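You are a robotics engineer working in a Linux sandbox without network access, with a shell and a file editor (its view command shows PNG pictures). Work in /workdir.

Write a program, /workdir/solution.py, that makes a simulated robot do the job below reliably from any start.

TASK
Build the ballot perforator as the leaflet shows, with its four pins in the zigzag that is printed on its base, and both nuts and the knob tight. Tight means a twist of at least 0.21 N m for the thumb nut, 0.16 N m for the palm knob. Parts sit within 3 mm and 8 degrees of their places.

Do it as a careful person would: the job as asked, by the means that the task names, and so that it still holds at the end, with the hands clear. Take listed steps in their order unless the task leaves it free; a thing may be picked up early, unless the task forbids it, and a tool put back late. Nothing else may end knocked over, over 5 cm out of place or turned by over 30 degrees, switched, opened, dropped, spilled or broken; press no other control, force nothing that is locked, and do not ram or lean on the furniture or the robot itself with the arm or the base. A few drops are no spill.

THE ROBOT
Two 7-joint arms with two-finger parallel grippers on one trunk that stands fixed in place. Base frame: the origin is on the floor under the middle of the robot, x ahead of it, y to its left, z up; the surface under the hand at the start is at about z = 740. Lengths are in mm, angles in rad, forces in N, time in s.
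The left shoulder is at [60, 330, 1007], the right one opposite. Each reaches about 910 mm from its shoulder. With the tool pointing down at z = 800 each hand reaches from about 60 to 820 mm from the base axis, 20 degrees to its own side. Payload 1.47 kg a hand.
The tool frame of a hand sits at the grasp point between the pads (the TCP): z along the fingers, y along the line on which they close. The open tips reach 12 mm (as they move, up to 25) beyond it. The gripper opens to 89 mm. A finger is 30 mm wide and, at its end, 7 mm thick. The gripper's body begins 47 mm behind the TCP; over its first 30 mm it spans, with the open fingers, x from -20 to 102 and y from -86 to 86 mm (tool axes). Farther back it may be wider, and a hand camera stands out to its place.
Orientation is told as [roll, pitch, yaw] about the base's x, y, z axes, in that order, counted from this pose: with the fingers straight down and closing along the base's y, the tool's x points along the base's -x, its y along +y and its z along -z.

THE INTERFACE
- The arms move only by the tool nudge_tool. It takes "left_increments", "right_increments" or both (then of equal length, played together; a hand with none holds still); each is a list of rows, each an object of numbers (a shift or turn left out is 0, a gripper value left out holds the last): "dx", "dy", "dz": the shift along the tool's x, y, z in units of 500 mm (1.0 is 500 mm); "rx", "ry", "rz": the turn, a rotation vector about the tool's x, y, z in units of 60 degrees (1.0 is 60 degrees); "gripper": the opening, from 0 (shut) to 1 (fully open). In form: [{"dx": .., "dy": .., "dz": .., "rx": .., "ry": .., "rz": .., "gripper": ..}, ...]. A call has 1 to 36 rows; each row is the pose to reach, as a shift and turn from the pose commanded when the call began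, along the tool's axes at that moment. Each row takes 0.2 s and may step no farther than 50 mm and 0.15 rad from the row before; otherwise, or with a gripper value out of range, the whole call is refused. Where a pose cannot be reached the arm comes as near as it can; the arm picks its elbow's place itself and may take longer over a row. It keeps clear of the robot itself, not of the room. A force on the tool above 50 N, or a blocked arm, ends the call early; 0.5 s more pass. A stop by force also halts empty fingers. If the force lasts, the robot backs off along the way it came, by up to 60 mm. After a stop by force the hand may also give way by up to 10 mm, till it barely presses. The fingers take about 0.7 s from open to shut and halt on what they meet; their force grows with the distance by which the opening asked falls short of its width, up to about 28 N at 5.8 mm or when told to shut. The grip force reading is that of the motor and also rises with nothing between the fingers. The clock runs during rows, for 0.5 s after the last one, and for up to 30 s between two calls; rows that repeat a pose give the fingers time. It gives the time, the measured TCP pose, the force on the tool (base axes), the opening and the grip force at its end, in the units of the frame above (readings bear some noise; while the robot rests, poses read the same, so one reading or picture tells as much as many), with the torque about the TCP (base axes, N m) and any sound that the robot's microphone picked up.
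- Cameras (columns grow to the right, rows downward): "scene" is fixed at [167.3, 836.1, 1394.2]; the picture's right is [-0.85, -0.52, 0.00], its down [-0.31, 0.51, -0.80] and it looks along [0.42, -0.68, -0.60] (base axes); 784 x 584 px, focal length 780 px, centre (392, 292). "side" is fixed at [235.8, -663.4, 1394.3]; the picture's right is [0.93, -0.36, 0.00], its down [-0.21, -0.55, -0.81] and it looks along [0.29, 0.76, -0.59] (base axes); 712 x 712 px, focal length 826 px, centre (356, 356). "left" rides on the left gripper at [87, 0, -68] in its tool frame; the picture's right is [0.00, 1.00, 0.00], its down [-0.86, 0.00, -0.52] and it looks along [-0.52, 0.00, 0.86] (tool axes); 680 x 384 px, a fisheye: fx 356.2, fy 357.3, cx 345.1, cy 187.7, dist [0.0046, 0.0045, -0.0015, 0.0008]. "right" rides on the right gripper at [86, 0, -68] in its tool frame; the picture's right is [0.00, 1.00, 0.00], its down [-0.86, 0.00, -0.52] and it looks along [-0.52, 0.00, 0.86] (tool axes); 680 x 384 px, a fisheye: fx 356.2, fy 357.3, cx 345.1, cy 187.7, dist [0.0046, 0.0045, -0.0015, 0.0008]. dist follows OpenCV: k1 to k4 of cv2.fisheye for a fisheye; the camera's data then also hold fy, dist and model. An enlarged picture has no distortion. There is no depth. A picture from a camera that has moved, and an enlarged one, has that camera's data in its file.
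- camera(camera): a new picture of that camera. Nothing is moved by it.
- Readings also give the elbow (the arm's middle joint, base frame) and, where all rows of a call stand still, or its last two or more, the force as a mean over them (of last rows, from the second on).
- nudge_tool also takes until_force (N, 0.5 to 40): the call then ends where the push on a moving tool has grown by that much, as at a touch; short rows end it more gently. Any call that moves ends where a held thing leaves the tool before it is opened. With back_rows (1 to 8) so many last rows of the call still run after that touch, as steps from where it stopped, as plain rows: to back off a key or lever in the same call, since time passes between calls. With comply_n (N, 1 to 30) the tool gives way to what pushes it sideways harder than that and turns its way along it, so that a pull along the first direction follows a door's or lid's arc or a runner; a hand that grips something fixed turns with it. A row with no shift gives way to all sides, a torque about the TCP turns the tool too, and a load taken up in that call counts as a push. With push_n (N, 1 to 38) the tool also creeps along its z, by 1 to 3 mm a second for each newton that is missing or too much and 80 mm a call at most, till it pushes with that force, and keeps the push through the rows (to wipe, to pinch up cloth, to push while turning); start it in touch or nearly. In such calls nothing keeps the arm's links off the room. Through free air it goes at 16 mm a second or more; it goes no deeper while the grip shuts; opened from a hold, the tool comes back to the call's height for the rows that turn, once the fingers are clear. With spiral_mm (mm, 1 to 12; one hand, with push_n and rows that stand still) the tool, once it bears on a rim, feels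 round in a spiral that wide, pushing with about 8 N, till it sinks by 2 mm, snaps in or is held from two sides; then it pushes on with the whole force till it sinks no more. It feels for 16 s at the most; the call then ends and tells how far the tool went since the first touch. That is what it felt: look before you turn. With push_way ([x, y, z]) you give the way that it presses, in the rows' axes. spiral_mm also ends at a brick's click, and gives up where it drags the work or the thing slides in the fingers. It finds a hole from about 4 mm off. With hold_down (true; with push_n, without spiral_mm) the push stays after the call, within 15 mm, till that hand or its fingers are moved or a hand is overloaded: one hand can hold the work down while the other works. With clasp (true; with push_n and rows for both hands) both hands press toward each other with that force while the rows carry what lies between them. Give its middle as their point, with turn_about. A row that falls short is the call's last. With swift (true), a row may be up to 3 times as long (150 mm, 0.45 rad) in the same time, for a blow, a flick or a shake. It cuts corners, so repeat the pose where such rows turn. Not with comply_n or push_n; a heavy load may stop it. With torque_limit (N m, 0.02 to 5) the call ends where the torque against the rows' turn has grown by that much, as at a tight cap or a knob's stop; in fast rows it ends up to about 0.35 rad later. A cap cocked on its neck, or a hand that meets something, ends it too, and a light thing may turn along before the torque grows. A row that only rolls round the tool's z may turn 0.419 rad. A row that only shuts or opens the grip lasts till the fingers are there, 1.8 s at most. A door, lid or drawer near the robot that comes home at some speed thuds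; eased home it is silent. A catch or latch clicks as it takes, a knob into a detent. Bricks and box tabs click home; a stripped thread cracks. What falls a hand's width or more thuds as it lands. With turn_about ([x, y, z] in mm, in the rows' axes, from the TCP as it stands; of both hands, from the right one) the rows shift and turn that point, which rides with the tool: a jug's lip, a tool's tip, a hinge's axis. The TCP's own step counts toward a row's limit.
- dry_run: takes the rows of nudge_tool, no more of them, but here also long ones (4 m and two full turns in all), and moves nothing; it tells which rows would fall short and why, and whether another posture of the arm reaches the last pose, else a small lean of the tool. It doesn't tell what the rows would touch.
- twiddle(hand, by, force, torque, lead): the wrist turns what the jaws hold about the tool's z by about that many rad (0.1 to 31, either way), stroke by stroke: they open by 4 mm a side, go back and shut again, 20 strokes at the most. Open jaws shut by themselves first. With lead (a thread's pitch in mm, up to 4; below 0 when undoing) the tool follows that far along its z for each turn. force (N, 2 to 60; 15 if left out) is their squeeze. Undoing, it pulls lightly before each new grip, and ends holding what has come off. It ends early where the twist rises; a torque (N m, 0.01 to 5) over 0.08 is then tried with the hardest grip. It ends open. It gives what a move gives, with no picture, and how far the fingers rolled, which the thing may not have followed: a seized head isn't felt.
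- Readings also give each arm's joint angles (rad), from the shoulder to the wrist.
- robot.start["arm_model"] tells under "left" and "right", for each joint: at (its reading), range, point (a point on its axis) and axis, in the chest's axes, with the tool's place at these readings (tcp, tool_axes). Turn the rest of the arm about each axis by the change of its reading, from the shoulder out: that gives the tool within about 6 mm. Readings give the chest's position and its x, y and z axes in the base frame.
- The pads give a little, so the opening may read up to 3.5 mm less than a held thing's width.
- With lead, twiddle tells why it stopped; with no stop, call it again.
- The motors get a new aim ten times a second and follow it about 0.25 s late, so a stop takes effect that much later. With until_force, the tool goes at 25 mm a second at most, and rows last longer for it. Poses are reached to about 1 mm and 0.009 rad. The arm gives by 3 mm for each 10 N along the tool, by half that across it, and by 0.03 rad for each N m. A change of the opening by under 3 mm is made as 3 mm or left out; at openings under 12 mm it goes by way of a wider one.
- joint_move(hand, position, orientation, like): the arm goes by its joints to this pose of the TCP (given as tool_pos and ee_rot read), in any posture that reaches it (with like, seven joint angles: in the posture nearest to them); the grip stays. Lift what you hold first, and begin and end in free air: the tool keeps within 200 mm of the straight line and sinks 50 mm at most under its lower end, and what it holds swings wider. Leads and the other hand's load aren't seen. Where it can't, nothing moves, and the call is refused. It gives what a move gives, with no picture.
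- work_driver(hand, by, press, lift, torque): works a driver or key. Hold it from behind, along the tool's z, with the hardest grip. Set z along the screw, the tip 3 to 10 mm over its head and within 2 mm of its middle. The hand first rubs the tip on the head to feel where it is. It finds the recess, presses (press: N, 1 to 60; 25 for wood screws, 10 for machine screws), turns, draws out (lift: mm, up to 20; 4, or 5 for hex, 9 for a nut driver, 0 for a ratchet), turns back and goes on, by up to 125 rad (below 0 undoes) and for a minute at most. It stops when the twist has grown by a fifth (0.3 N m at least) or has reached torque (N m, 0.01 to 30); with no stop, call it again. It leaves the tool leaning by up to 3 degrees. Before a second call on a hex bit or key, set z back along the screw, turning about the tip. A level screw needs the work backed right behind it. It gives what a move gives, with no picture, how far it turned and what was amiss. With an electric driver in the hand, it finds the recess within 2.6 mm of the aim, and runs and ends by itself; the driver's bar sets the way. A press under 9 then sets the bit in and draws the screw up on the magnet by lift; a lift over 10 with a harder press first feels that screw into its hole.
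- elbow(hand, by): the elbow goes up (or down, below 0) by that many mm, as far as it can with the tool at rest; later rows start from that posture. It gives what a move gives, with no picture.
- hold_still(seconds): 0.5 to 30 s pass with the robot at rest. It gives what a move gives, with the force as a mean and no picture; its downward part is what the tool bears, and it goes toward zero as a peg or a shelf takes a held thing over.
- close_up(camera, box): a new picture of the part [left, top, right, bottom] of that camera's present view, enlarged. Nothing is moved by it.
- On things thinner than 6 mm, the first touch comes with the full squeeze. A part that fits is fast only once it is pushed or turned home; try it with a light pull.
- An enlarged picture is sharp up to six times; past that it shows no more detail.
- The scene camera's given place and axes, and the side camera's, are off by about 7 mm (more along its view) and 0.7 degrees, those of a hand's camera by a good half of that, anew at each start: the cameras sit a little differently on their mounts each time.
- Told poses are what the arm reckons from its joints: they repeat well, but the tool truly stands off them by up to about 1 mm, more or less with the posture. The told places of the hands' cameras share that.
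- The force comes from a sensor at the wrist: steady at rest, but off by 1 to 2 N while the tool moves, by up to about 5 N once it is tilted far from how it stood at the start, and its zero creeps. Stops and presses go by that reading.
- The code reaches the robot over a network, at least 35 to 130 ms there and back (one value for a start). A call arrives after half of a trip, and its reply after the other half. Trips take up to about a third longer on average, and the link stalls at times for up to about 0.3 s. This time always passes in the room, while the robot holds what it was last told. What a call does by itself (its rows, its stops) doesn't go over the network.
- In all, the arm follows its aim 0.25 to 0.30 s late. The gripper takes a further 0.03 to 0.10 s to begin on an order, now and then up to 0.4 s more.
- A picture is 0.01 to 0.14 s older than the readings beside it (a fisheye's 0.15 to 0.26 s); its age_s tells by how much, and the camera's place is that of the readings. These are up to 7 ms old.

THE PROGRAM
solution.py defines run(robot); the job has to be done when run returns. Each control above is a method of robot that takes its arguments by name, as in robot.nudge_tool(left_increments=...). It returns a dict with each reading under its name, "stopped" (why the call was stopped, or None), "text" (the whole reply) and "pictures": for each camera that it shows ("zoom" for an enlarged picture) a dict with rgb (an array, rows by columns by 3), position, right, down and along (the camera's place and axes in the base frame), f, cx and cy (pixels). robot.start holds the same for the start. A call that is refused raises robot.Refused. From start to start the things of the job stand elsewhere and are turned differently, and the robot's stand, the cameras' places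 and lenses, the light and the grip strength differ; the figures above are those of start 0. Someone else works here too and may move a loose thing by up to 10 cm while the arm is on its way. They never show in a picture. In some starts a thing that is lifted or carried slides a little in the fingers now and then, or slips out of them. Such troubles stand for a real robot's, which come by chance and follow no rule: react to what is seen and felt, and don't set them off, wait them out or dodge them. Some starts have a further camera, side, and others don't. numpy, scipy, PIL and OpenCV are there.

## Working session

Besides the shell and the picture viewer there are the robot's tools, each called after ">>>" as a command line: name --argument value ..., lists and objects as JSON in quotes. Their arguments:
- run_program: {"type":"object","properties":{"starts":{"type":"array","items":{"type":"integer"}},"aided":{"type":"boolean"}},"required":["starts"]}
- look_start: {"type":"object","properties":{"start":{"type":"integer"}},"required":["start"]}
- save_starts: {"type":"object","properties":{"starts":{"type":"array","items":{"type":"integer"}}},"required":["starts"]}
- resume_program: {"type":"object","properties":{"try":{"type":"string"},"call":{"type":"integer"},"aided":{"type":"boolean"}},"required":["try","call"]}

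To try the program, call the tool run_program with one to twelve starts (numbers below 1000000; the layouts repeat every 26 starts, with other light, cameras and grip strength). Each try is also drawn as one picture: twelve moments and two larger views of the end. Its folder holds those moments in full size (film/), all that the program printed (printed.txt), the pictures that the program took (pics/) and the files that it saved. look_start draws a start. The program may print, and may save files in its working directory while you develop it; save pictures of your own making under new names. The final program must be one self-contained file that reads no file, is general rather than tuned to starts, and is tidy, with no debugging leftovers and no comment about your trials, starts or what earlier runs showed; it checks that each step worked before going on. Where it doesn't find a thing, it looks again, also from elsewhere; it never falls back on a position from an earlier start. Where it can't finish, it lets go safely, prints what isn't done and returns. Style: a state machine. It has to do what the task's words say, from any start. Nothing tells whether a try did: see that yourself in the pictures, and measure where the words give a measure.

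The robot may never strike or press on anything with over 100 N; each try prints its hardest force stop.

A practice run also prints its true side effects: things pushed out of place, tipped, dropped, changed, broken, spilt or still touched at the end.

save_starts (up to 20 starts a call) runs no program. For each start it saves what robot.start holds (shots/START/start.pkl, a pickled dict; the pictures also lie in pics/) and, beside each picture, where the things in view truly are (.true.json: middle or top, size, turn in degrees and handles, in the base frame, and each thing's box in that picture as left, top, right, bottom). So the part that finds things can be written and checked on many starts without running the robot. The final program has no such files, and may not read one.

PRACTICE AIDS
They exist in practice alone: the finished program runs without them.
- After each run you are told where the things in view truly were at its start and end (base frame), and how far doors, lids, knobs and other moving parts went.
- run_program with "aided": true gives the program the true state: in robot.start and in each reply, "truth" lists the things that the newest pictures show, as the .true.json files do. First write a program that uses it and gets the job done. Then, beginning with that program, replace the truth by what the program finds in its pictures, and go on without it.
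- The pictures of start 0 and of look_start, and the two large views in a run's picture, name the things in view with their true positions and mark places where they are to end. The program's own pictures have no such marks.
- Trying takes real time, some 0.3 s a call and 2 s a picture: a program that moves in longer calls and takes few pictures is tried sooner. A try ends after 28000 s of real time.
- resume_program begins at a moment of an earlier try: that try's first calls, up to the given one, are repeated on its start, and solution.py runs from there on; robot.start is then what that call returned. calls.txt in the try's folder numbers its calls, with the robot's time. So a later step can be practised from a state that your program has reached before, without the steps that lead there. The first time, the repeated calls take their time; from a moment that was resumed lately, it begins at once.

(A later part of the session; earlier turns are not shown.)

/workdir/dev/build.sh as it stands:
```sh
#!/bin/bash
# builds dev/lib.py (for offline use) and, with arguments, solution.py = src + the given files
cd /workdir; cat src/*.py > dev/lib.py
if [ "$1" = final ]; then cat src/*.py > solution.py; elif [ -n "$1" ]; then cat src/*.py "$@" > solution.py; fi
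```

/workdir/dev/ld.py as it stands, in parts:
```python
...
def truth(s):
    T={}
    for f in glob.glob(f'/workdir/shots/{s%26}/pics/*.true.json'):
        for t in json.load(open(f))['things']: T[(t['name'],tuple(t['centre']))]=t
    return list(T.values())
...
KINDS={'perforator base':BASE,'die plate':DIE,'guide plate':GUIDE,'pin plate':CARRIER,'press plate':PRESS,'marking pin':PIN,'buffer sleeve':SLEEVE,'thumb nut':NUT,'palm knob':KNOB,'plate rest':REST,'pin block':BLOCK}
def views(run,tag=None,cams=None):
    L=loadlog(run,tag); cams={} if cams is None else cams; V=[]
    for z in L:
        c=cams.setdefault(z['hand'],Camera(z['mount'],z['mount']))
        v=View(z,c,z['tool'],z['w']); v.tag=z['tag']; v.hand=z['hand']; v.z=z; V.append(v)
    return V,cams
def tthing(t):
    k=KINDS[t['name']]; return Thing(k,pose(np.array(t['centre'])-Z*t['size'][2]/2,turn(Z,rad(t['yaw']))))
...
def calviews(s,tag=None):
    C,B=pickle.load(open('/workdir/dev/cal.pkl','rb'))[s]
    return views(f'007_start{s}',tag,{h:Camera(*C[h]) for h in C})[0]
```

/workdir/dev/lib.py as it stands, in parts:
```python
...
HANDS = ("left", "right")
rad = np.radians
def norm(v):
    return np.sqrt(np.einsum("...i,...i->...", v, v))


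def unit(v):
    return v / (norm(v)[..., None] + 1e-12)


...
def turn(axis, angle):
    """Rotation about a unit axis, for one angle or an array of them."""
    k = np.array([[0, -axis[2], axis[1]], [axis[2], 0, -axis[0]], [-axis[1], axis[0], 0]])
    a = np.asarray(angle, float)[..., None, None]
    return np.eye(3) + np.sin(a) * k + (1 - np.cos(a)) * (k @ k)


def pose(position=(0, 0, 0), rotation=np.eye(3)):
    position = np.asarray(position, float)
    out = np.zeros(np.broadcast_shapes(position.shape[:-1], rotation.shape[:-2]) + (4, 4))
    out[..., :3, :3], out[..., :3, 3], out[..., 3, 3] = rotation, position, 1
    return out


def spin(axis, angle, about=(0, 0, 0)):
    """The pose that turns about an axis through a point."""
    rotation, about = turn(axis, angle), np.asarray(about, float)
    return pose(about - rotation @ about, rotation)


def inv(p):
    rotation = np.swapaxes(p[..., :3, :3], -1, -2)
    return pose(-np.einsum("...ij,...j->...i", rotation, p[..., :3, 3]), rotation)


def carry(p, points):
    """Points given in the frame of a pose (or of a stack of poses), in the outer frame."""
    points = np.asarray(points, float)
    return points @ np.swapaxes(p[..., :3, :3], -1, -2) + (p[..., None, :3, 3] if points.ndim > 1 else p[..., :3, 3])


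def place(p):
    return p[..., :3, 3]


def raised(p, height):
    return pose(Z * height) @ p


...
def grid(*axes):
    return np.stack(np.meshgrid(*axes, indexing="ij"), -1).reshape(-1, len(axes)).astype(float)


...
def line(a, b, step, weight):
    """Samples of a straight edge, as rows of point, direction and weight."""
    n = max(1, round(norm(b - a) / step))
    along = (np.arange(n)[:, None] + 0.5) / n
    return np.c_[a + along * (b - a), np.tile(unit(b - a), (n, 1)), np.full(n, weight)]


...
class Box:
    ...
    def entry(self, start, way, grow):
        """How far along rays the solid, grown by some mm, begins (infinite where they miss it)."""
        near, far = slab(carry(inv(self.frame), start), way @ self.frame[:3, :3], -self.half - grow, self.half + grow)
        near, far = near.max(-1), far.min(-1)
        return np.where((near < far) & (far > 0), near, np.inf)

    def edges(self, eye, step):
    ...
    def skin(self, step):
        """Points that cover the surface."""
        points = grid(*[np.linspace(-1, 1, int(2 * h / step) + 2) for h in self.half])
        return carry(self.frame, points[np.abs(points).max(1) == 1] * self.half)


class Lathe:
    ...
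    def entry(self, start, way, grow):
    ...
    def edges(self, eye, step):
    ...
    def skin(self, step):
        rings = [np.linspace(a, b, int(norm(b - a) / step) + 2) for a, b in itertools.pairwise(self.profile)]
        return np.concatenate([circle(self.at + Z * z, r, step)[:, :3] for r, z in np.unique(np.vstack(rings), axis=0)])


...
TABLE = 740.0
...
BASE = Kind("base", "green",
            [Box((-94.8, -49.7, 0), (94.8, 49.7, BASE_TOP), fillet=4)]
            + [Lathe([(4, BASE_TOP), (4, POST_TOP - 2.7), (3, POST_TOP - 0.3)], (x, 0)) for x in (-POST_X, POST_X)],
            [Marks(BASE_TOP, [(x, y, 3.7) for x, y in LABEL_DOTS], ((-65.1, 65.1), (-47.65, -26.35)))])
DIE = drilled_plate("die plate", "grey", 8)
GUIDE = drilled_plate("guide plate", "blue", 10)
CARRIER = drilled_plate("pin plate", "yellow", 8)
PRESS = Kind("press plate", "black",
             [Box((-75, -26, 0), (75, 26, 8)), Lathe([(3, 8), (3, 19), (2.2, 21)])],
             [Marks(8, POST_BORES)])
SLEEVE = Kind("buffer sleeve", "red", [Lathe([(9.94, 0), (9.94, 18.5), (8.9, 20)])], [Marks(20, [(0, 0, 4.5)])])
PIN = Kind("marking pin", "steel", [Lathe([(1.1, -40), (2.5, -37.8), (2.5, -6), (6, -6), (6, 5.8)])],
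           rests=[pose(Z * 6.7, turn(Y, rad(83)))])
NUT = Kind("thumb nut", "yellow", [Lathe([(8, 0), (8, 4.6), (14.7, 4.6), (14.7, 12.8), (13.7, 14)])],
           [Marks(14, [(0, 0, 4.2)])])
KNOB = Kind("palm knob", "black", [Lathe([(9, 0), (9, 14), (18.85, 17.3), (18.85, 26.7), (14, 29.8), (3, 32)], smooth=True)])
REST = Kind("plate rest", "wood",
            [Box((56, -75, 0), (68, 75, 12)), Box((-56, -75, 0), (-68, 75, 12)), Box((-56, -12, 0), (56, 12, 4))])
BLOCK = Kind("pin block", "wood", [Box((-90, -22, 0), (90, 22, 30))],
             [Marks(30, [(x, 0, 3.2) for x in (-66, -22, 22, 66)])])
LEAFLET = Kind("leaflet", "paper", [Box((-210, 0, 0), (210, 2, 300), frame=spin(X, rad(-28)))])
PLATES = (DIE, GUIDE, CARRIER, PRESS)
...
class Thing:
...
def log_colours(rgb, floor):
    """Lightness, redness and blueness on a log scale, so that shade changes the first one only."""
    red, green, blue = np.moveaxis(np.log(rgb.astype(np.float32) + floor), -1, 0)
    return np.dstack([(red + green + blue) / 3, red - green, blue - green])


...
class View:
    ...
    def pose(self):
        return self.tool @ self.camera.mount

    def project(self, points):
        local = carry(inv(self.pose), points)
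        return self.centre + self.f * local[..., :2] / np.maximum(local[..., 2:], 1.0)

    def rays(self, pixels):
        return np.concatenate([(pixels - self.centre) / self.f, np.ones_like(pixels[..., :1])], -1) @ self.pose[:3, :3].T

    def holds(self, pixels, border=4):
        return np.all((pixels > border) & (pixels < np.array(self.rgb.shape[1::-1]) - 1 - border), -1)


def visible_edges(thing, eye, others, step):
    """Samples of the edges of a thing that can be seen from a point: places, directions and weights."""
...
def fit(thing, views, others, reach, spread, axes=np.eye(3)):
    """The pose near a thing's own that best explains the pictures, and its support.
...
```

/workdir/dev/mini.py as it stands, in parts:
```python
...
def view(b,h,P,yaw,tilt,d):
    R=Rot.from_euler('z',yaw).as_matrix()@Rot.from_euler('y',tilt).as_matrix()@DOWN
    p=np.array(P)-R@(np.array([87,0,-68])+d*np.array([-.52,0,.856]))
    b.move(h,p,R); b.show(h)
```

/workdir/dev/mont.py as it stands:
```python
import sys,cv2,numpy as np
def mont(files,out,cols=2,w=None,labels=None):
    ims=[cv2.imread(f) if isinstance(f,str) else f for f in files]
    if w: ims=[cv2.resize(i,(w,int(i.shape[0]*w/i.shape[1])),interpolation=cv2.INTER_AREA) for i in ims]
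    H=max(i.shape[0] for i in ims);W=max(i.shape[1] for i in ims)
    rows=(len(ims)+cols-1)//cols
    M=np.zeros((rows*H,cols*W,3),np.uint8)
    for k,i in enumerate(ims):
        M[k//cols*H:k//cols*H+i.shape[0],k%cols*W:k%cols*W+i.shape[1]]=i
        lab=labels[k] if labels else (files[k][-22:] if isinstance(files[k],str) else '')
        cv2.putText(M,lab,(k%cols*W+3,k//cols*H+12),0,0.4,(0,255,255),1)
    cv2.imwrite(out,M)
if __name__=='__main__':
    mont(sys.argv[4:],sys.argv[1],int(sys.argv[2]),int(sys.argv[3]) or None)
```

View /workdir/v/a.png

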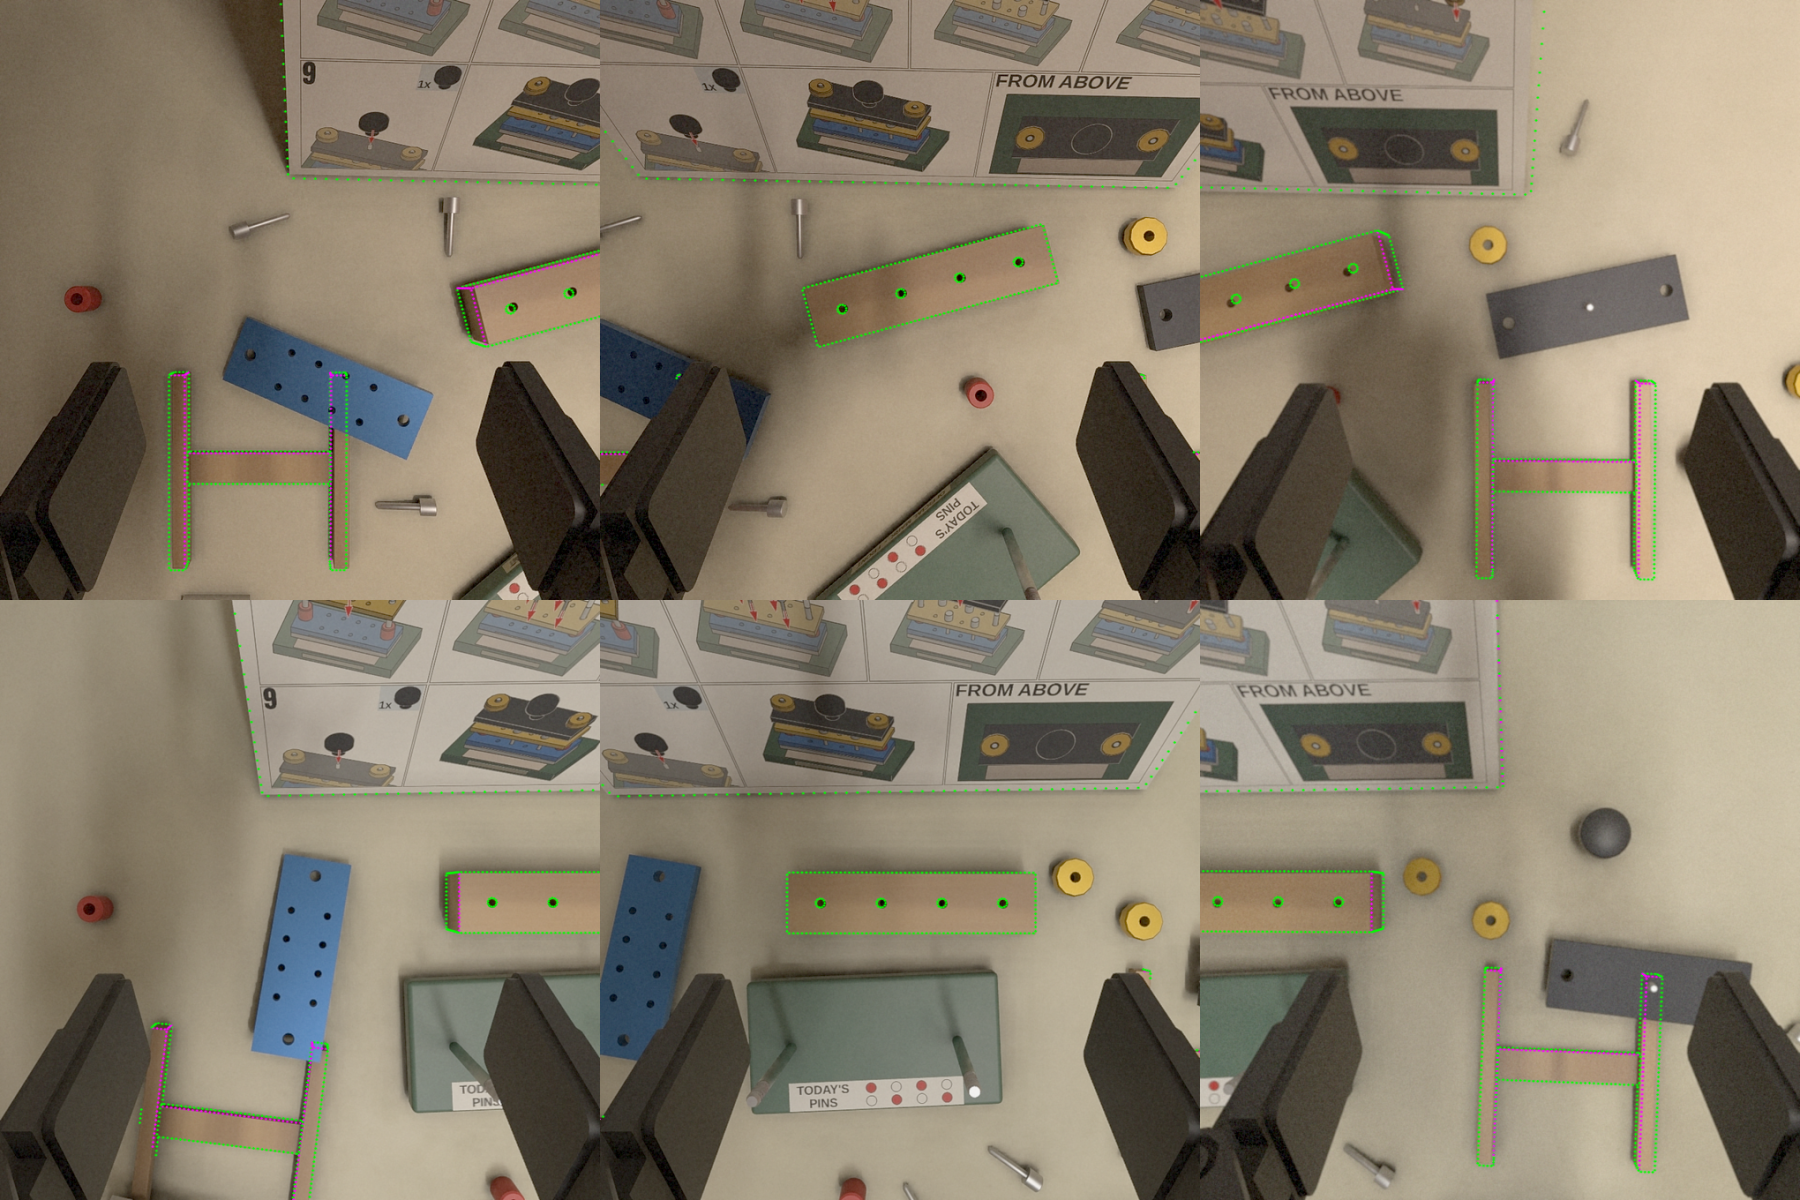

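```bash
cd /workdir/dev; cat > t_col.py <<'EOF'
from ld import *
S={}
plot=np.full((700,900,3),255,np.uint8); col={'base':(0,140,0),'die plate':(160,160,160),'guide plate':(255,0,0),'pin plate':(0,220,220),'press plate':(0,0,0),'buffer sleeve':(0,0,255),'thumb nut':(0,140,180),'palm knob':(90,0,90),'plate rest':(60,100,160),'pin block':(60,100,160),'table':(0,255,0),'leaflet':(255,0,255)}
plot2=plot.copy()
for s in range(12):
    V=calviews(s,'survey'); TT=pickle.load(open(f'/workdir/runs/007_start{s}/truth.pkl','rb'))
    th=[tthing(t) for t in TT if t['name'] in KINDS and t['name']!='marking pin' and t['tilt']<6]
    L=[t for t in TT if 'leaflet' in t['name']][0]; th.append(Thing(LEAFLET,pose([*L['centre'][:2],740],turn(Z,rad(L['yaw'])))@pose([0,-96,0])))
    C=[log_colours(cv2.resize(v.rgb.astype(np.float32),None,fx=.5,fy=.5,interpolation=cv2.INTER_AREA),4.0) for v in V]
    hue={h:np.median(np.concatenate([c.reshape(-1,3) for c,v in zip(C,V) if v.hand==h and v.tool[0,3]<560]),0) for h in HANDS}
    for v,c in zip(V,C):
        px=grid(np.arange(2,340,4),np.arange(2,340,4)).astype(int); w=unit(v.rays(px*2+.5)); e=place(v.pose); cc=c[px[:,1],px[:,0]]-hue[v.hand]
        D=np.array([t.kind.entry(t.pose,e,w,5) for t in th+[v.fingers]]); free=np.isinf(D).all(0); P=e+w*((740-e[2])/w[:,2])[:,None]; free&=(P[:,0]>250)&(P[:,1]>-400)&(P[:,1]<700)
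        S.setdefault('table',[]).append(np.percentile(cc[free],[5,95],axis=0))
        for k,t in enumerate(th):
            m=np.isfinite(t.kind.entry(t.pose,e,w,-.9 if t.kind is LEAFLET else -3))&(D.argmin(0)==k)
            if m.sum()>5:
                near=np.argsort(norm(px[free]-px[m].mean(0)))[:200]; x=np.median(cc[m],0); x[0]-=np.median(cc[free][near,0]); S.setdefault(t.kind.name,[]).append(x[None])
for k,x in S.items():
    x=np.concatenate(x); print('%-14s'%k,len(x),*np.percentile(x,[1,10,50,90,99],axis=0).T)
EOF
python t_col.py
```

```text
table          240 [-1.22 -0.63 -0.    0.36  0.55] [-0.63 -0.03  0.    0.05  0.16] [-0.58 -0.09 -0.    0.04  0.66]
guide plate    34 [-1.1  -0.98 -0.74 -0.14  0.03] [-0.71 -0.69 -0.68 -0.66 -0.64] [0.61 0.62 0.66 0.69 0.72]
plate rest     119 [-0.62 -0.47 -0.34 -0.19  0.03] [0.12 0.14 0.18 0.21 0.22] [-0.26 -0.22 -0.16 -0.05  0.01]
buffer sleeve  56 [-1.49 -1.23 -0.84 -0.59 -0.5 ] [0.74 0.79 0.97 1.11 1.17] [-0.06 -0.02  0.06  0.14  0.15]
leaflet        55 [-0.33 -0.14  0.04  0.65  0.96] [-0.04 -0.03 -0.03 -0.02 -0.  ] [0.08 0.1  0.11 0.12 0.12]
base           62 [-1.23 -0.74 -0.58 -0.38 -0.33] [-0.3  -0.3  -0.25 -0.19 -0.18] [-0.11  0.    0.03  0.09  0.11]
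pin block      38 [-0.7  -0.34 -0.21 -0.14 -0.11] [0.15 0.16 0.18 0.21 0.23] [-0.24 -0.2  -0.14 -0.11 -0.08]
pin plate      28 [-0.63 -0.49 -0.1   0.13  0.17] [0.03 0.12 0.14 0.18 0.19] [-0.7  -0.69 -0.65 -0.62 -0.5 ]
thumb nut      59 [-1.11 -0.95 -0.39 -0.01  0.34] [-0.07  0.15  0.21  0.24  0.26] [-1.2  -1.08 -0.94 -0.88 -0.25]
press plate    34 [-1.76 -1.64 -1.27 -0.94 -0.87] [-0.08 -0.07 -0.05 -0.03 -0.02] [0.16 0.19 0.22 0.24 0.25]
palm knob      28 [-1.65 -1.24 -1.05 -0.99 -0.97] [-0.06 -0.05 -0.04 -0.01  0.1 ] [0.02 0.12 0.16 0.17 0.18]
die plate      35 [-0.4  -0.25  0.11  0.65  0.79] [-0.09 -0.08 -0.05 -0.01  0.01] [0.08 0.11 0.17 0.21 0.21]
```

```bash
cd /workdir; cat > src/45_finding.py <<'EOF'
# ---------------------------------------------------------------------------------------------- finding things

# Redness and blueness against the table's, and how much they scatter.
HUES = {"table": (0, -0.01, 0.05), "grey": (-0.04, 0.15, 0.065), "green": (-0.26, 0, 0.065), "wood": (0.19, -0.15, 0.05),
        "yellow": (0.17, -0.8, 0.12), "blue": (-0.68, 0.66, 0.12), "red": (0.95, 0.05, 0.12)}


def smooth_colours(view):
    return log_colours(cv2.resize(cv2.GaussianBlur(view.rgb.astype(np.float32), (0, 0), 1.0), None, fx=0.5, fy=0.5), 4.0)


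def table_hue(views):
    """The commonest colour of pictures that show mostly the table."""
    hues = np.concatenate([smooth_colours(view)[::3, ::3, 1:].reshape(-1, 2) for view in views])
    hue = np.median(hues, 0)
    for radius in (0.1, 0.06, 0.04, 0.04):
        hue = np.median(hues[norm(hues - hue) < radius], 0)
    return hue


@functools.lru_cache(maxsize=24)
def colour_masks(view):
    """For each colour of the kit the pixels that show it, at half the picture's size."""
    colours = smooth_colours(view)
    light, hue = colours[..., 0], colours[..., 1:] - view.camera.table_hue
    nearest = np.argmin([norm(hue - (a, b)) / scatter for a, b, scatter in HUES.values()], 0)
    masks = {name: (nearest == k).astype(np.float32) for k, name in enumerate(HUES)}
    table = masks["table"] * (light > np.median(light) - 1.0)
    ambient = (sum(share * cv2.blur(light * table, (n, n)) for n, share in ((61, 1), (201, 0.05)))
               / sum(share * cv2.blur(table, (n, n)) + 1e-6 for n, share in ((61, 1), (201, 0.05))))
    dark = np.clip((ambient - light - 0.45) / 0.4, 0, 1)
    glint = np.clip((light - ndimage.grey_opening(light, 7) - 0.15) / 0.2, 0, 1) * (light > ambient)
    bluish = np.clip((hue[..., 1] - 0.015) / 0.06, 0, 1)
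    plain = masks["table"] + masks["grey"]
    masks.update(paper=1 - masks["table"] - masks["wood"], steel=plain * np.maximum(bluish, glint),
                 black=np.maximum(masks["grey"] * dark, plain * (light < ambient - 1.3)), grey=masks["grey"] * (1 - dark))
    return {name: mask.astype(np.float32) for name, mask in masks.items()}


EOF
dev/build.sh; cd dev; python - <<'EOF'
from ld import *
ims=[]
for s,i in ((0,4),(2,2),(3,5),(5,2),(7,5),(8,2),(9,4),(10,2)):
    V=calviews(s,'survey')
    for h in HANDS:
        vs=[v for v in V if v.hand==h]; vs[0].camera.table_hue=table_hue(vs)
    v=V[i]; m=colour_masks(v); im=np.zeros((340,340,3))
    for k,c in dict(table=(70,70,70),green=(0,160,0),wood=(60,100,170),yellow=(0,230,230),blue=(255,0,0),red=(0,0,255),grey=(0,130,0),black=(0,-200,0),steel=(180,120,180)).items(): im+=m[k][...,None]*c
    ims+=[v.rgb[::2,::2,::-1],im.clip(0,255).astype(np.uint8)]
mont(ims,'/workdir/v/a.png',4,400)
EOF
```

```text
(no output)
```

View /workdir/v/a.png

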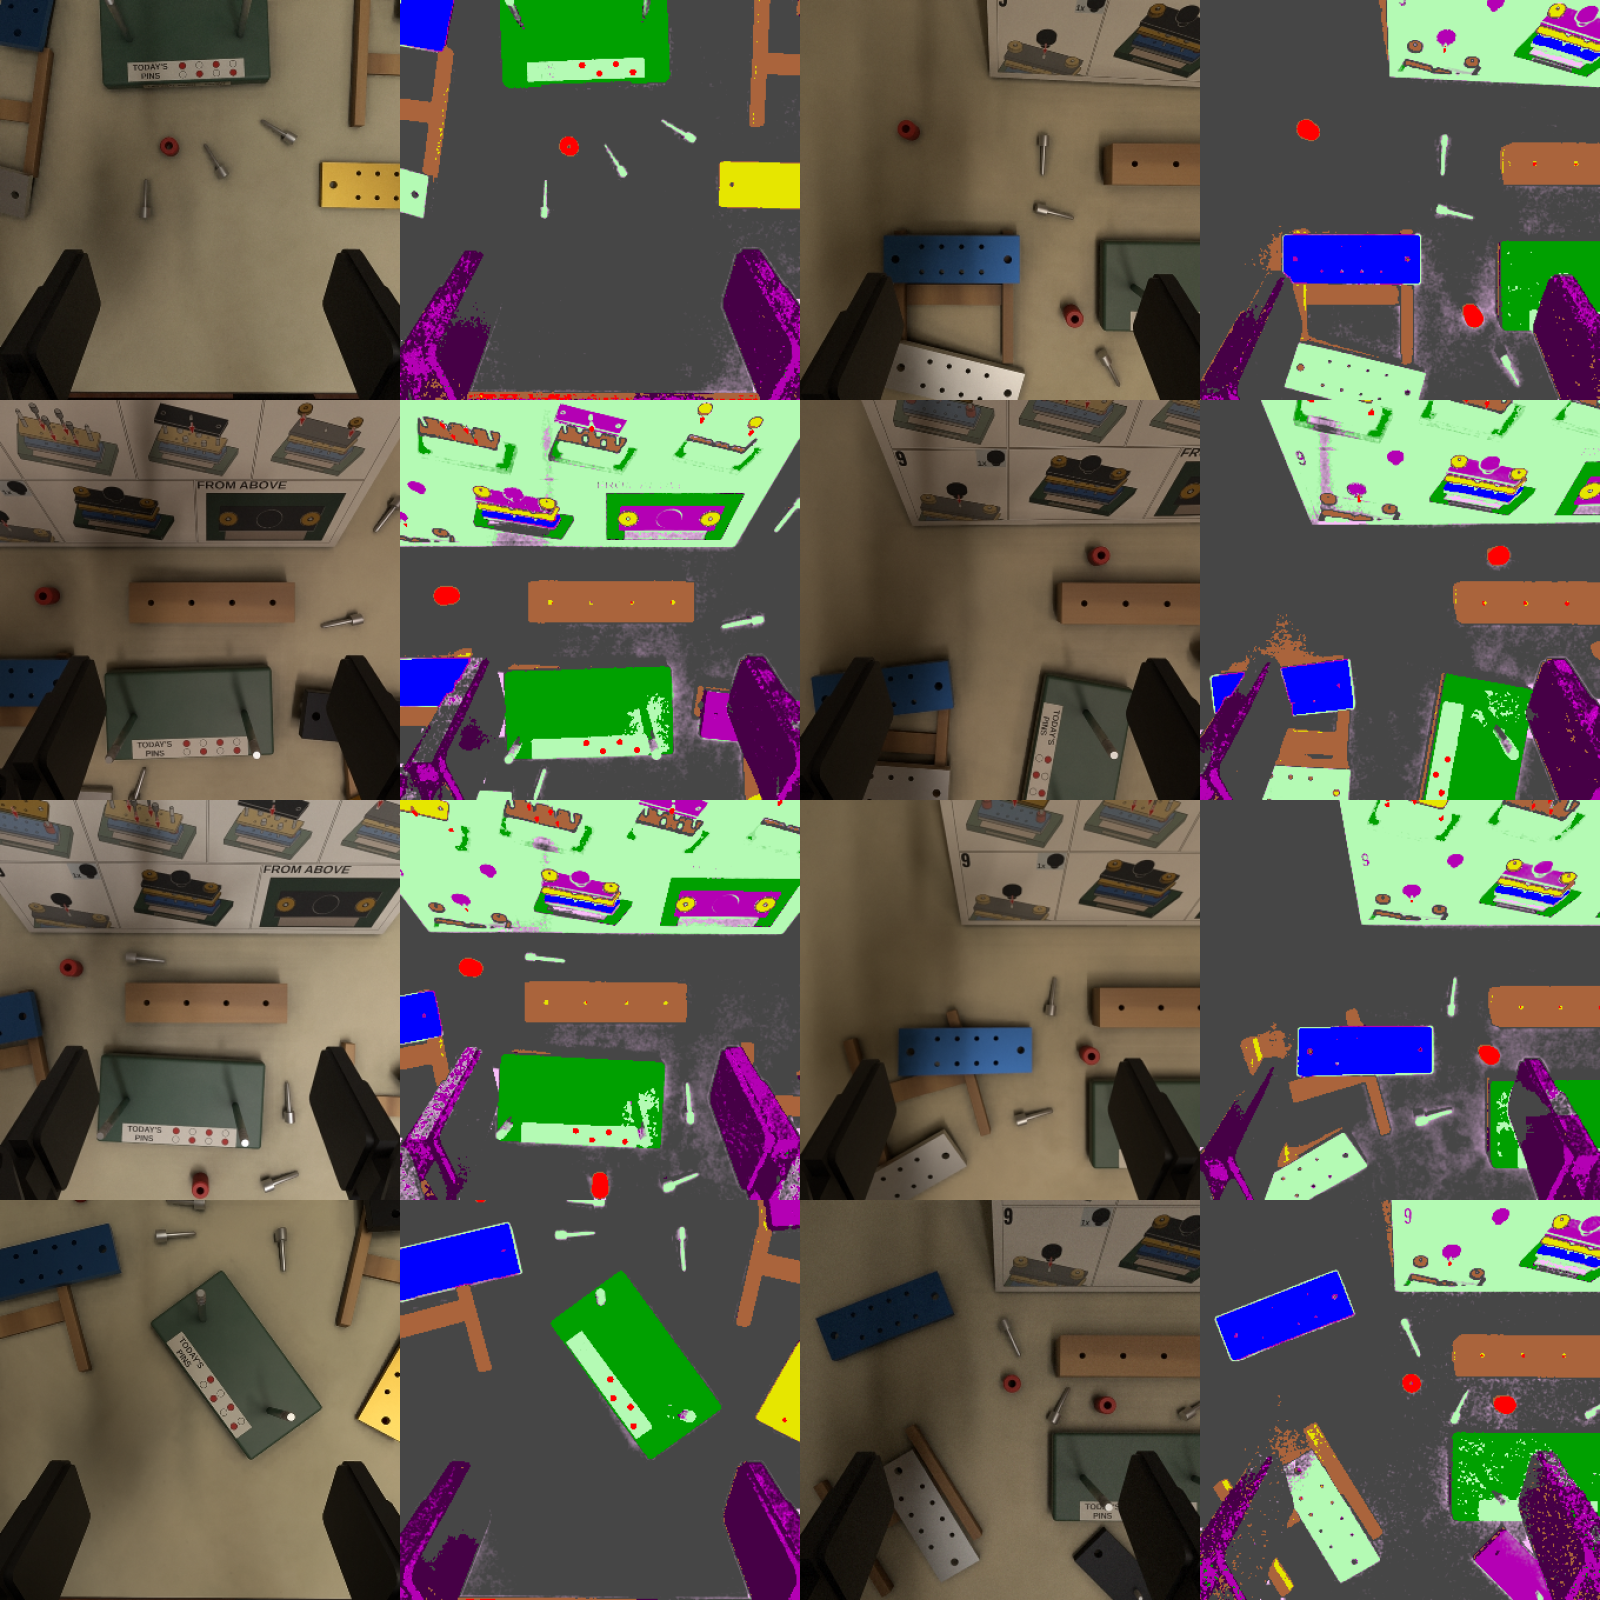

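```bash
cd /workdir; python - <<'EOF'
p='src/45_finding.py'; s=open(p).read()
i=s.index("    glint = ")
s=s[:i]+'''    plain = masks["table"] + masks["grey"]
    masks.update(paper=1 - masks["table"] - masks["wood"], steel=plain * np.clip((hue[..., 1] - 0.03) / 0.05, 0, 1),
                 black=np.maximum(masks["grey"] * dark, plain * (light < ambient - 1.3)), grey=masks["grey"] * (1 - dark),
                 lit=np.clip(np.exp(2 * (ambient - np.median(ambient))), 0.15, 1))
    return {name: mask.astype(np.float32) for name, mask in masks.items()}


def unhidden(view, things):
    """The pixels, at half size, that show neither the fingers nor any of these things."""
    mask = np.ones_like(colour_masks(view)["lit"])
    for thing in [view.fingers, *things]:
        for solid in thing.kind.solids:
            points = carry(thing.pose, solid.skin(25.0))
            points = points[carry(inv(view.pose), points)[:, 2] > 15]
            if len(points) > 2:
                outline = cv2.convexHull(np.rint(view.project(points) / 2).astype(np.int32))
                cv2.fillConvexPoly(mask, outline, 0)
                cv2.polylines(mask, [outline], True, 0, 8 if thing is view.fingers else 3)
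    return mask


CELL = 2.0
AREA = np.array([[236.0, -420.0], [1020.0, 710.0]])  # the table's top


def evidence(views, colour, height, known):
    """A map of the table at a height: 1 where the pictures show a colour, -1 where they do not, 0 where unseen."""
    shape = tuple(int(n) for n in np.ptp(AREA, axis=0)[::-1] / CELL)
    plane = np.array([[0, CELL, AREA[0, 0]], [CELL, 0, AREA[0, 1]], [0, 0, height], [0, 0, 1]])
    total = np.zeros((*shape[::-1], 2), np.float32)
    for view in views:
        masks = colour_masks(view)
        weight = unhidden(view, known) * masks["lit"]
        lens = np.array([[view.f / 2, 0, view.centre[0] / 2], [0, view.f / 2, view.centre[1] / 2], [0, 0, 1]])
        warp = lens @ inv(view.pose)[:3] @ plane
        ahead = warp[2, 0] * np.arange(shape[0]) + warp[2, 1] * np.arange(shape[1])[:, None] + warp[2, 2]
        seen = cv2.warpPerspective(np.dstack([(2 * masks[colour] - 1) * weight, weight]), warp, shape,
                                   flags=cv2.INTER_LINEAR | cv2.WARP_INVERSE_MAP)
        total += seen * ((ahead > 20) & (ahead < 600))[..., None]
    return total[..., 0] / (total[..., 1] + 0.05)


def top_heights(thing, places, grow=0.0):
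    """How high a thing reaches over places (x, y); minus infinity beside it."""
    above = np.concatenate([places, np.full_like(places[..., :1], 2000.0)], -1)
    return 2000.0 - thing.kind.entry(thing.pose, above, np.broadcast_to(-Z, above.shape), grow)


@functools.cache
def stencils(kind):
    """For each way to lie and each heading: the pose over the origin, its usual height and its footprint."""
    steps = np.arange(-int(kind.size / 2 / CELL) - 5, int(kind.size / 2 / CELL) + 6) * CELL
    places = grid(steps, steps).reshape(len(steps), -1, 2)
    out = []
    for rest in kind.rests:
        headings = np.arange(0, 360, 5 if kind.size > 100 else 10)
        for angle in [0] if kind.round and abs(rest[2, 2]) > 0.99 else headings:
            where = spin(Z, rad(angle)) @ rest
            where[:2, 3] -= carry(where, kind.middle)[:2]
            heights = top_heights(Thing(kind, where), places)
            inside = (heights > 0) & (heights < 45)
            ring = ndimage.binary_dilation(inside, iterations=4) & ~ndimage.binary_dilation(heights > 0)
            out.append((where, 4 * round(np.median(heights[inside]) / 4),
                        (inside / inside.sum() - ring / ring.sum()).astype(np.float32) / 2))
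    return out


def likely_places(kind, views, known, count):
    """The poses at which a kind's footprint best covers its colour, with a score up to 1."""
    maps = {height: evidence(views, kind.colour, TABLE + height, known) for height in {s[1] for s in stencils(kind)}}
    scores = np.array([cv2.filter2D(maps[height], -1, stencil, borderType=cv2.BORDER_CONSTANT)
                       for _, height, stencil in stencils(kind)])
    best, apart = scores.max(0), int(0.3 * kind.size / CELL)
    for _ in range(count):
        i, j = np.unravel_index(best.argmax(), best.shape)
        if best[i, j] < 0.3:
            return
        yield pose([*(AREA[0] + CELL * np.array([i, j])), TABLE]) @ stencils(kind)[scores[:, i, j].argmax()][0], best[i, j]
        best[max(i - apart, 0):i + apart + 1, max(j - apart, 0):j + apart + 1] = 0


def best_views(thing, views, others, count):
    """The pictures that show most of a thing's edges."""
    shown = [view.holds(view.project(visible_edges(thing, place(view.pose), [*others, view.fingers], thing.kind.size / 20)[0]))
             .sum() for view in views]
    return [views[k] for k in np.argsort(shown)[::-1][:count] if shown[k] > 0.4 * max(shown)]


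def measure(thing, views, others, slack):
    """Fits a thing that lies somewhere, given how many mm it may be off."""
    if thing.kind in PLATES:
        return fit(thing, views, others, 3 * slack, slack * np.array([1, 1, 1.2, 2.2, 1, 0.8]), thing.pose[:3, :3])
    upright = thing.kind.round and abs(thing.pose[2, 2]) > 0.99
    yaw = 0 if upright else 100 * slack / thing.kind.size
    return fit(thing, views, others, 3 * slack, (slack, slack, 0.3, 0, 0, yaw))


def guesses(kind, where):
    """The poses that look alike from above."""
    if kind is BASE:
        return [where, where @ spin(Z, np.pi)]
    if kind in PLATES:
        return [where] + [raised(where, 11) @ spin(X, rad(roll)) for roll in (-16, 0, 16)]
    return [where]


def find(kind, views, known, count):
    """Up to so many things of a kind that the pictures show, besides the things known."""
    found = []
    for where, score in likely_places(kind, views, known, count + 2):
        if sum(merit > score for merit, _ in found) >= count:
            break
        chosen = best_views(Thing(kind, where), views, known, 3)
        if chosen:
            slack = 2.5 if kind.round else 5
            where, _ = max((measure(Thing(kind, guess), chosen, known, slack) for guess in guesses(kind, where)),
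                           key=lambda result: result[1])
            quality = max(measure(Thing(kind, where), [view], known, 1.5)[1] for view in chosen)
            DEBUG.append((kind.name, round(float(score), 2), round(quality, 2), place(where)))
            if quality > 0.3:
                found.append((score * min(1.0, quality / 0.55), Thing(kind, where)))
    return [thing for merit, thing in sorted(found, key=lambda pair: -pair[0])[:count] if merit > 0.3]


DEBUG = []
'''
open(p,'w').write(s)
EOF
dev/build.sh; cd dev; cat > t_find.py <<'EOF'
from ld import *; import time
for s in map(int,sys.argv[1:]):
    V=calviews(s,'survey'); TT=pickle.load(open(f'/workdir/runs/007_start{s}/truth.pkl','rb')); t0=time.time()
    for h in HANDS:
        vs=[v for v in V if v.hand==h]; vs[0].camera.table_hue=table_hue(vs)
    known=[]; line=[]
    for k,n in ((LEAFLET,1),(BASE,1),(GUIDE,1),(CARRIER,1),(PRESS,1),(DIE,1),(BLOCK,1),(REST,2),(KNOB,1),(NUT,2),(SLEEVE,2),(PIN,4)):
        DEBUG.clear(); F=find(k,V,known,n); known+=F; line.append(k.name[:5]+':')
        for d in DEBUG:
            f=[f for f in F if np.allclose(place(f.pose),d[3])]
            if not f: line.append('(%.2f/%.2f)'%d[1:3]); continue
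            f=f[0]; c=f.middle if k is not LEAFLET else carry(f.pose,[0,96,133]); t=min([t for t in TT if KINDS.get(t['name'],LEAFLET) is k],key=lambda t:norm(c-t['centre'])); e=norm(c-t['centre']); dt=np.degrees(np.arccos(min(1,f.pose[2,2])))-t['tilt']
            line.append('%.2f/%.2f'%d[1:3]+(' !%.0fmm,%.0fd'%(e,dt) if e>3.5 or abs(dt)>3 else ''))
        if len(F)<n: line.append('MISSING')
    print(s,'%.0fs'%(time.time()-t0),*line,flush=True); pickle.dump([(t.kind.name,t.pose) for t in known],open(f'things{s}.pkl','wb'))
EOF
export OMP_NUM_THREADS=1 OPENBLAS_NUM_THREADS=1; python t_find.py 0 1 2 3 4 5 > /tmp/a.txt & python t_find.py 6 7 8 9 10 11 > /tmp/b.txt; wait; cat /tmp/a.txt /tmp/b.txt | sed 's/0\././g'
```

```text
0 21s leafl: .73/.74 base: .67/.78 guide: .85/.73 pin p: .94/.76 press: .80/.70 !2mm,4d die p: .84/.73 !2mm,-8d pin b: .88/.75 plate: .64/.68 .47/.76 palm : .63/.55 thumb: .89/.77 .76/.77 buffe: .80/.74 .64/.78 marki: (.58/.37) .57/.64 .57/.67 (.51/.37) .50/.66 .48/.56
1 19s leafl: .60/.70 !5mm,0d base: .71/.81 guide: .83/.80 !2mm,7d pin p: .88/.78 press: .84/.78 die p: .93/.74 pin b: .77/.77 plate: .74/.71 .61/.79 palm : .57/.69 thumb: .79/.73 !5mm,0d .32/.76 !4mm,0d buffe: .81/.82 .70/.81 marki: .63/.70 .61/.69 .52/.75 (.51/.30) (.50/.33) (.47/.32) MISSING
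2 19s leafl: .62/.78 base: .69/.77 guide: .86/.71 pin p: .86/.72 press: .66/.83 die p: .80/.74 pin b: .86/.75 plate: .41/.71 .32/.79 palm : .62/.65 thumb: .84/.72 .73/.68 buffe: .80/.78 !4mm,0d .64/.78 marki: .64/.62 .61/.57 (.58/.38) (.58/.30) .56/.67 .56/.41 !180mm,0d
3 19s leafl: .74/.66 base: .67/.73 guide: .72/.67 pin p: .84/.77 press: .69/.79 die p: .87/.77 pin b: .86/.75 plate: .54/.64 .44/.76 palm : .60/.62 thumb: .86/.70 .83/.64 buffe: .76/.75 .71/.74 marki: .65/.58 .63/.64 .62/.59 .57/.68
4 18s leafl: .61/.66 base: .63/.76 guide: .89/.71 pin p: .84/.87 press: .78/.80 die p: .67/.72 pin b: .90/.73 plate: .58/.76 .38/.74 palm : .66/.72 thumb: .87/.74 .87/.78 buffe: .81/.75 .76/.75 marki: .64/.65 .64/.66 .63/.65 .61/.58 !711mm,0d
5 19s leafl: .68/.67 base: .73/.73 guide: .62/.73 pin p: .87/.80 press: .83/.82 die p: .79/.75 pin b: .89/.77 plate: .70/.78 MISSING palm : .58/.76 thumb: .81/.76 .70/.83 buffe: .89/.77 .86/.76 marki: .67/.68 .59/.67 .57/.68 (.57/.32) .55/.70
6 21s leafl: .73/.62 !5mm,0d base: .68/.79 guide: .79/.81 !1mm,7d pin p: .93/.82 press: .76/.76 die p: .63/.85 pin b: .87/.80 plate: .62/.71 .53/.80 palm : .69/.84 thumb: .79/.84 .76/.76 buffe: .87/.83 .73/.85 marki: .65/.77 .59/.63 .59/.73 .57/.49 !162mm,0d (.54/.29)
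7 19s leafl: .75/.70 !4mm,0d base: .70/.70 guide: .83/.67 !2mm,5d pin p: .86/.85 !5mm,3d press: .64/.80 die p: .91/.73 pin b: .86/.79 !4mm,0d plate: .52/.77 .45/.72 palm : .65/.78 thumb: .79/.74 .78/.75 buffe: .87/.68 .72/.76 marki: .69/.51 .64/.62 .63/.68 (.60/.38) .55/.65
8 19s leafl: .76/.70 base: .69/.70 guide: .87/.69 pin p: .93/.75 press: .86/.78 die p: .79/.73 pin b: .87/.73 plate: .62/.74 .55/.74 palm : .65/.60 thumb: .85/.70 .85/.68 buffe: .72/.66 .72/.69 marki: .69/.52 .67/.63 .62/.53 (.61/.36) .54/.60
9 19s leafl: .67/.72 !8mm,0d base: .70/.77 guide: .72/.76 pin p: .89/.82 press: .78/.79 !5mm,2d die p: .88/.76 !1mm,4d pin b: .87/.78 plate: .62/.77 .60/.73 palm : .54/.81 thumb: .81/.75 .71/.76 !6mm,0d buffe: .85/.81 .81/.77 marki: .63/.67 .58/.66 .53/.70 .50/.69
10 19s leafl: .74/.73 base: .67/.75 guide: .93/.72 !5mm,2d pin p: .87/.80 press: .88/.82 die p: .88/.75 pin b: .90/.72 plate: .63/.76 .50/.75 palm : .67/.76 thumb: .82/.74 .78/.83 buffe: .87/.74 .74/.71 marki: .61/.65 (.59/.40) .55/.66 (.55/.44) .54/.65 .54/.62
11 19s leafl: .66/.68 !5mm,0d base: .66/.78 guide: .88/.77 pin p: .91/.83 !2mm,4d press: .87/.77 !2mm,3d die p: .60/.73 pin b: .87/.76 plate: .74/.75 .49/.69 palm : .69/.79 thumb: .83/.79 .79/.77 buffe: .69/.77 .64/.80 marki: .69/.70 .56/.71 .52/.52 .49/.69
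```

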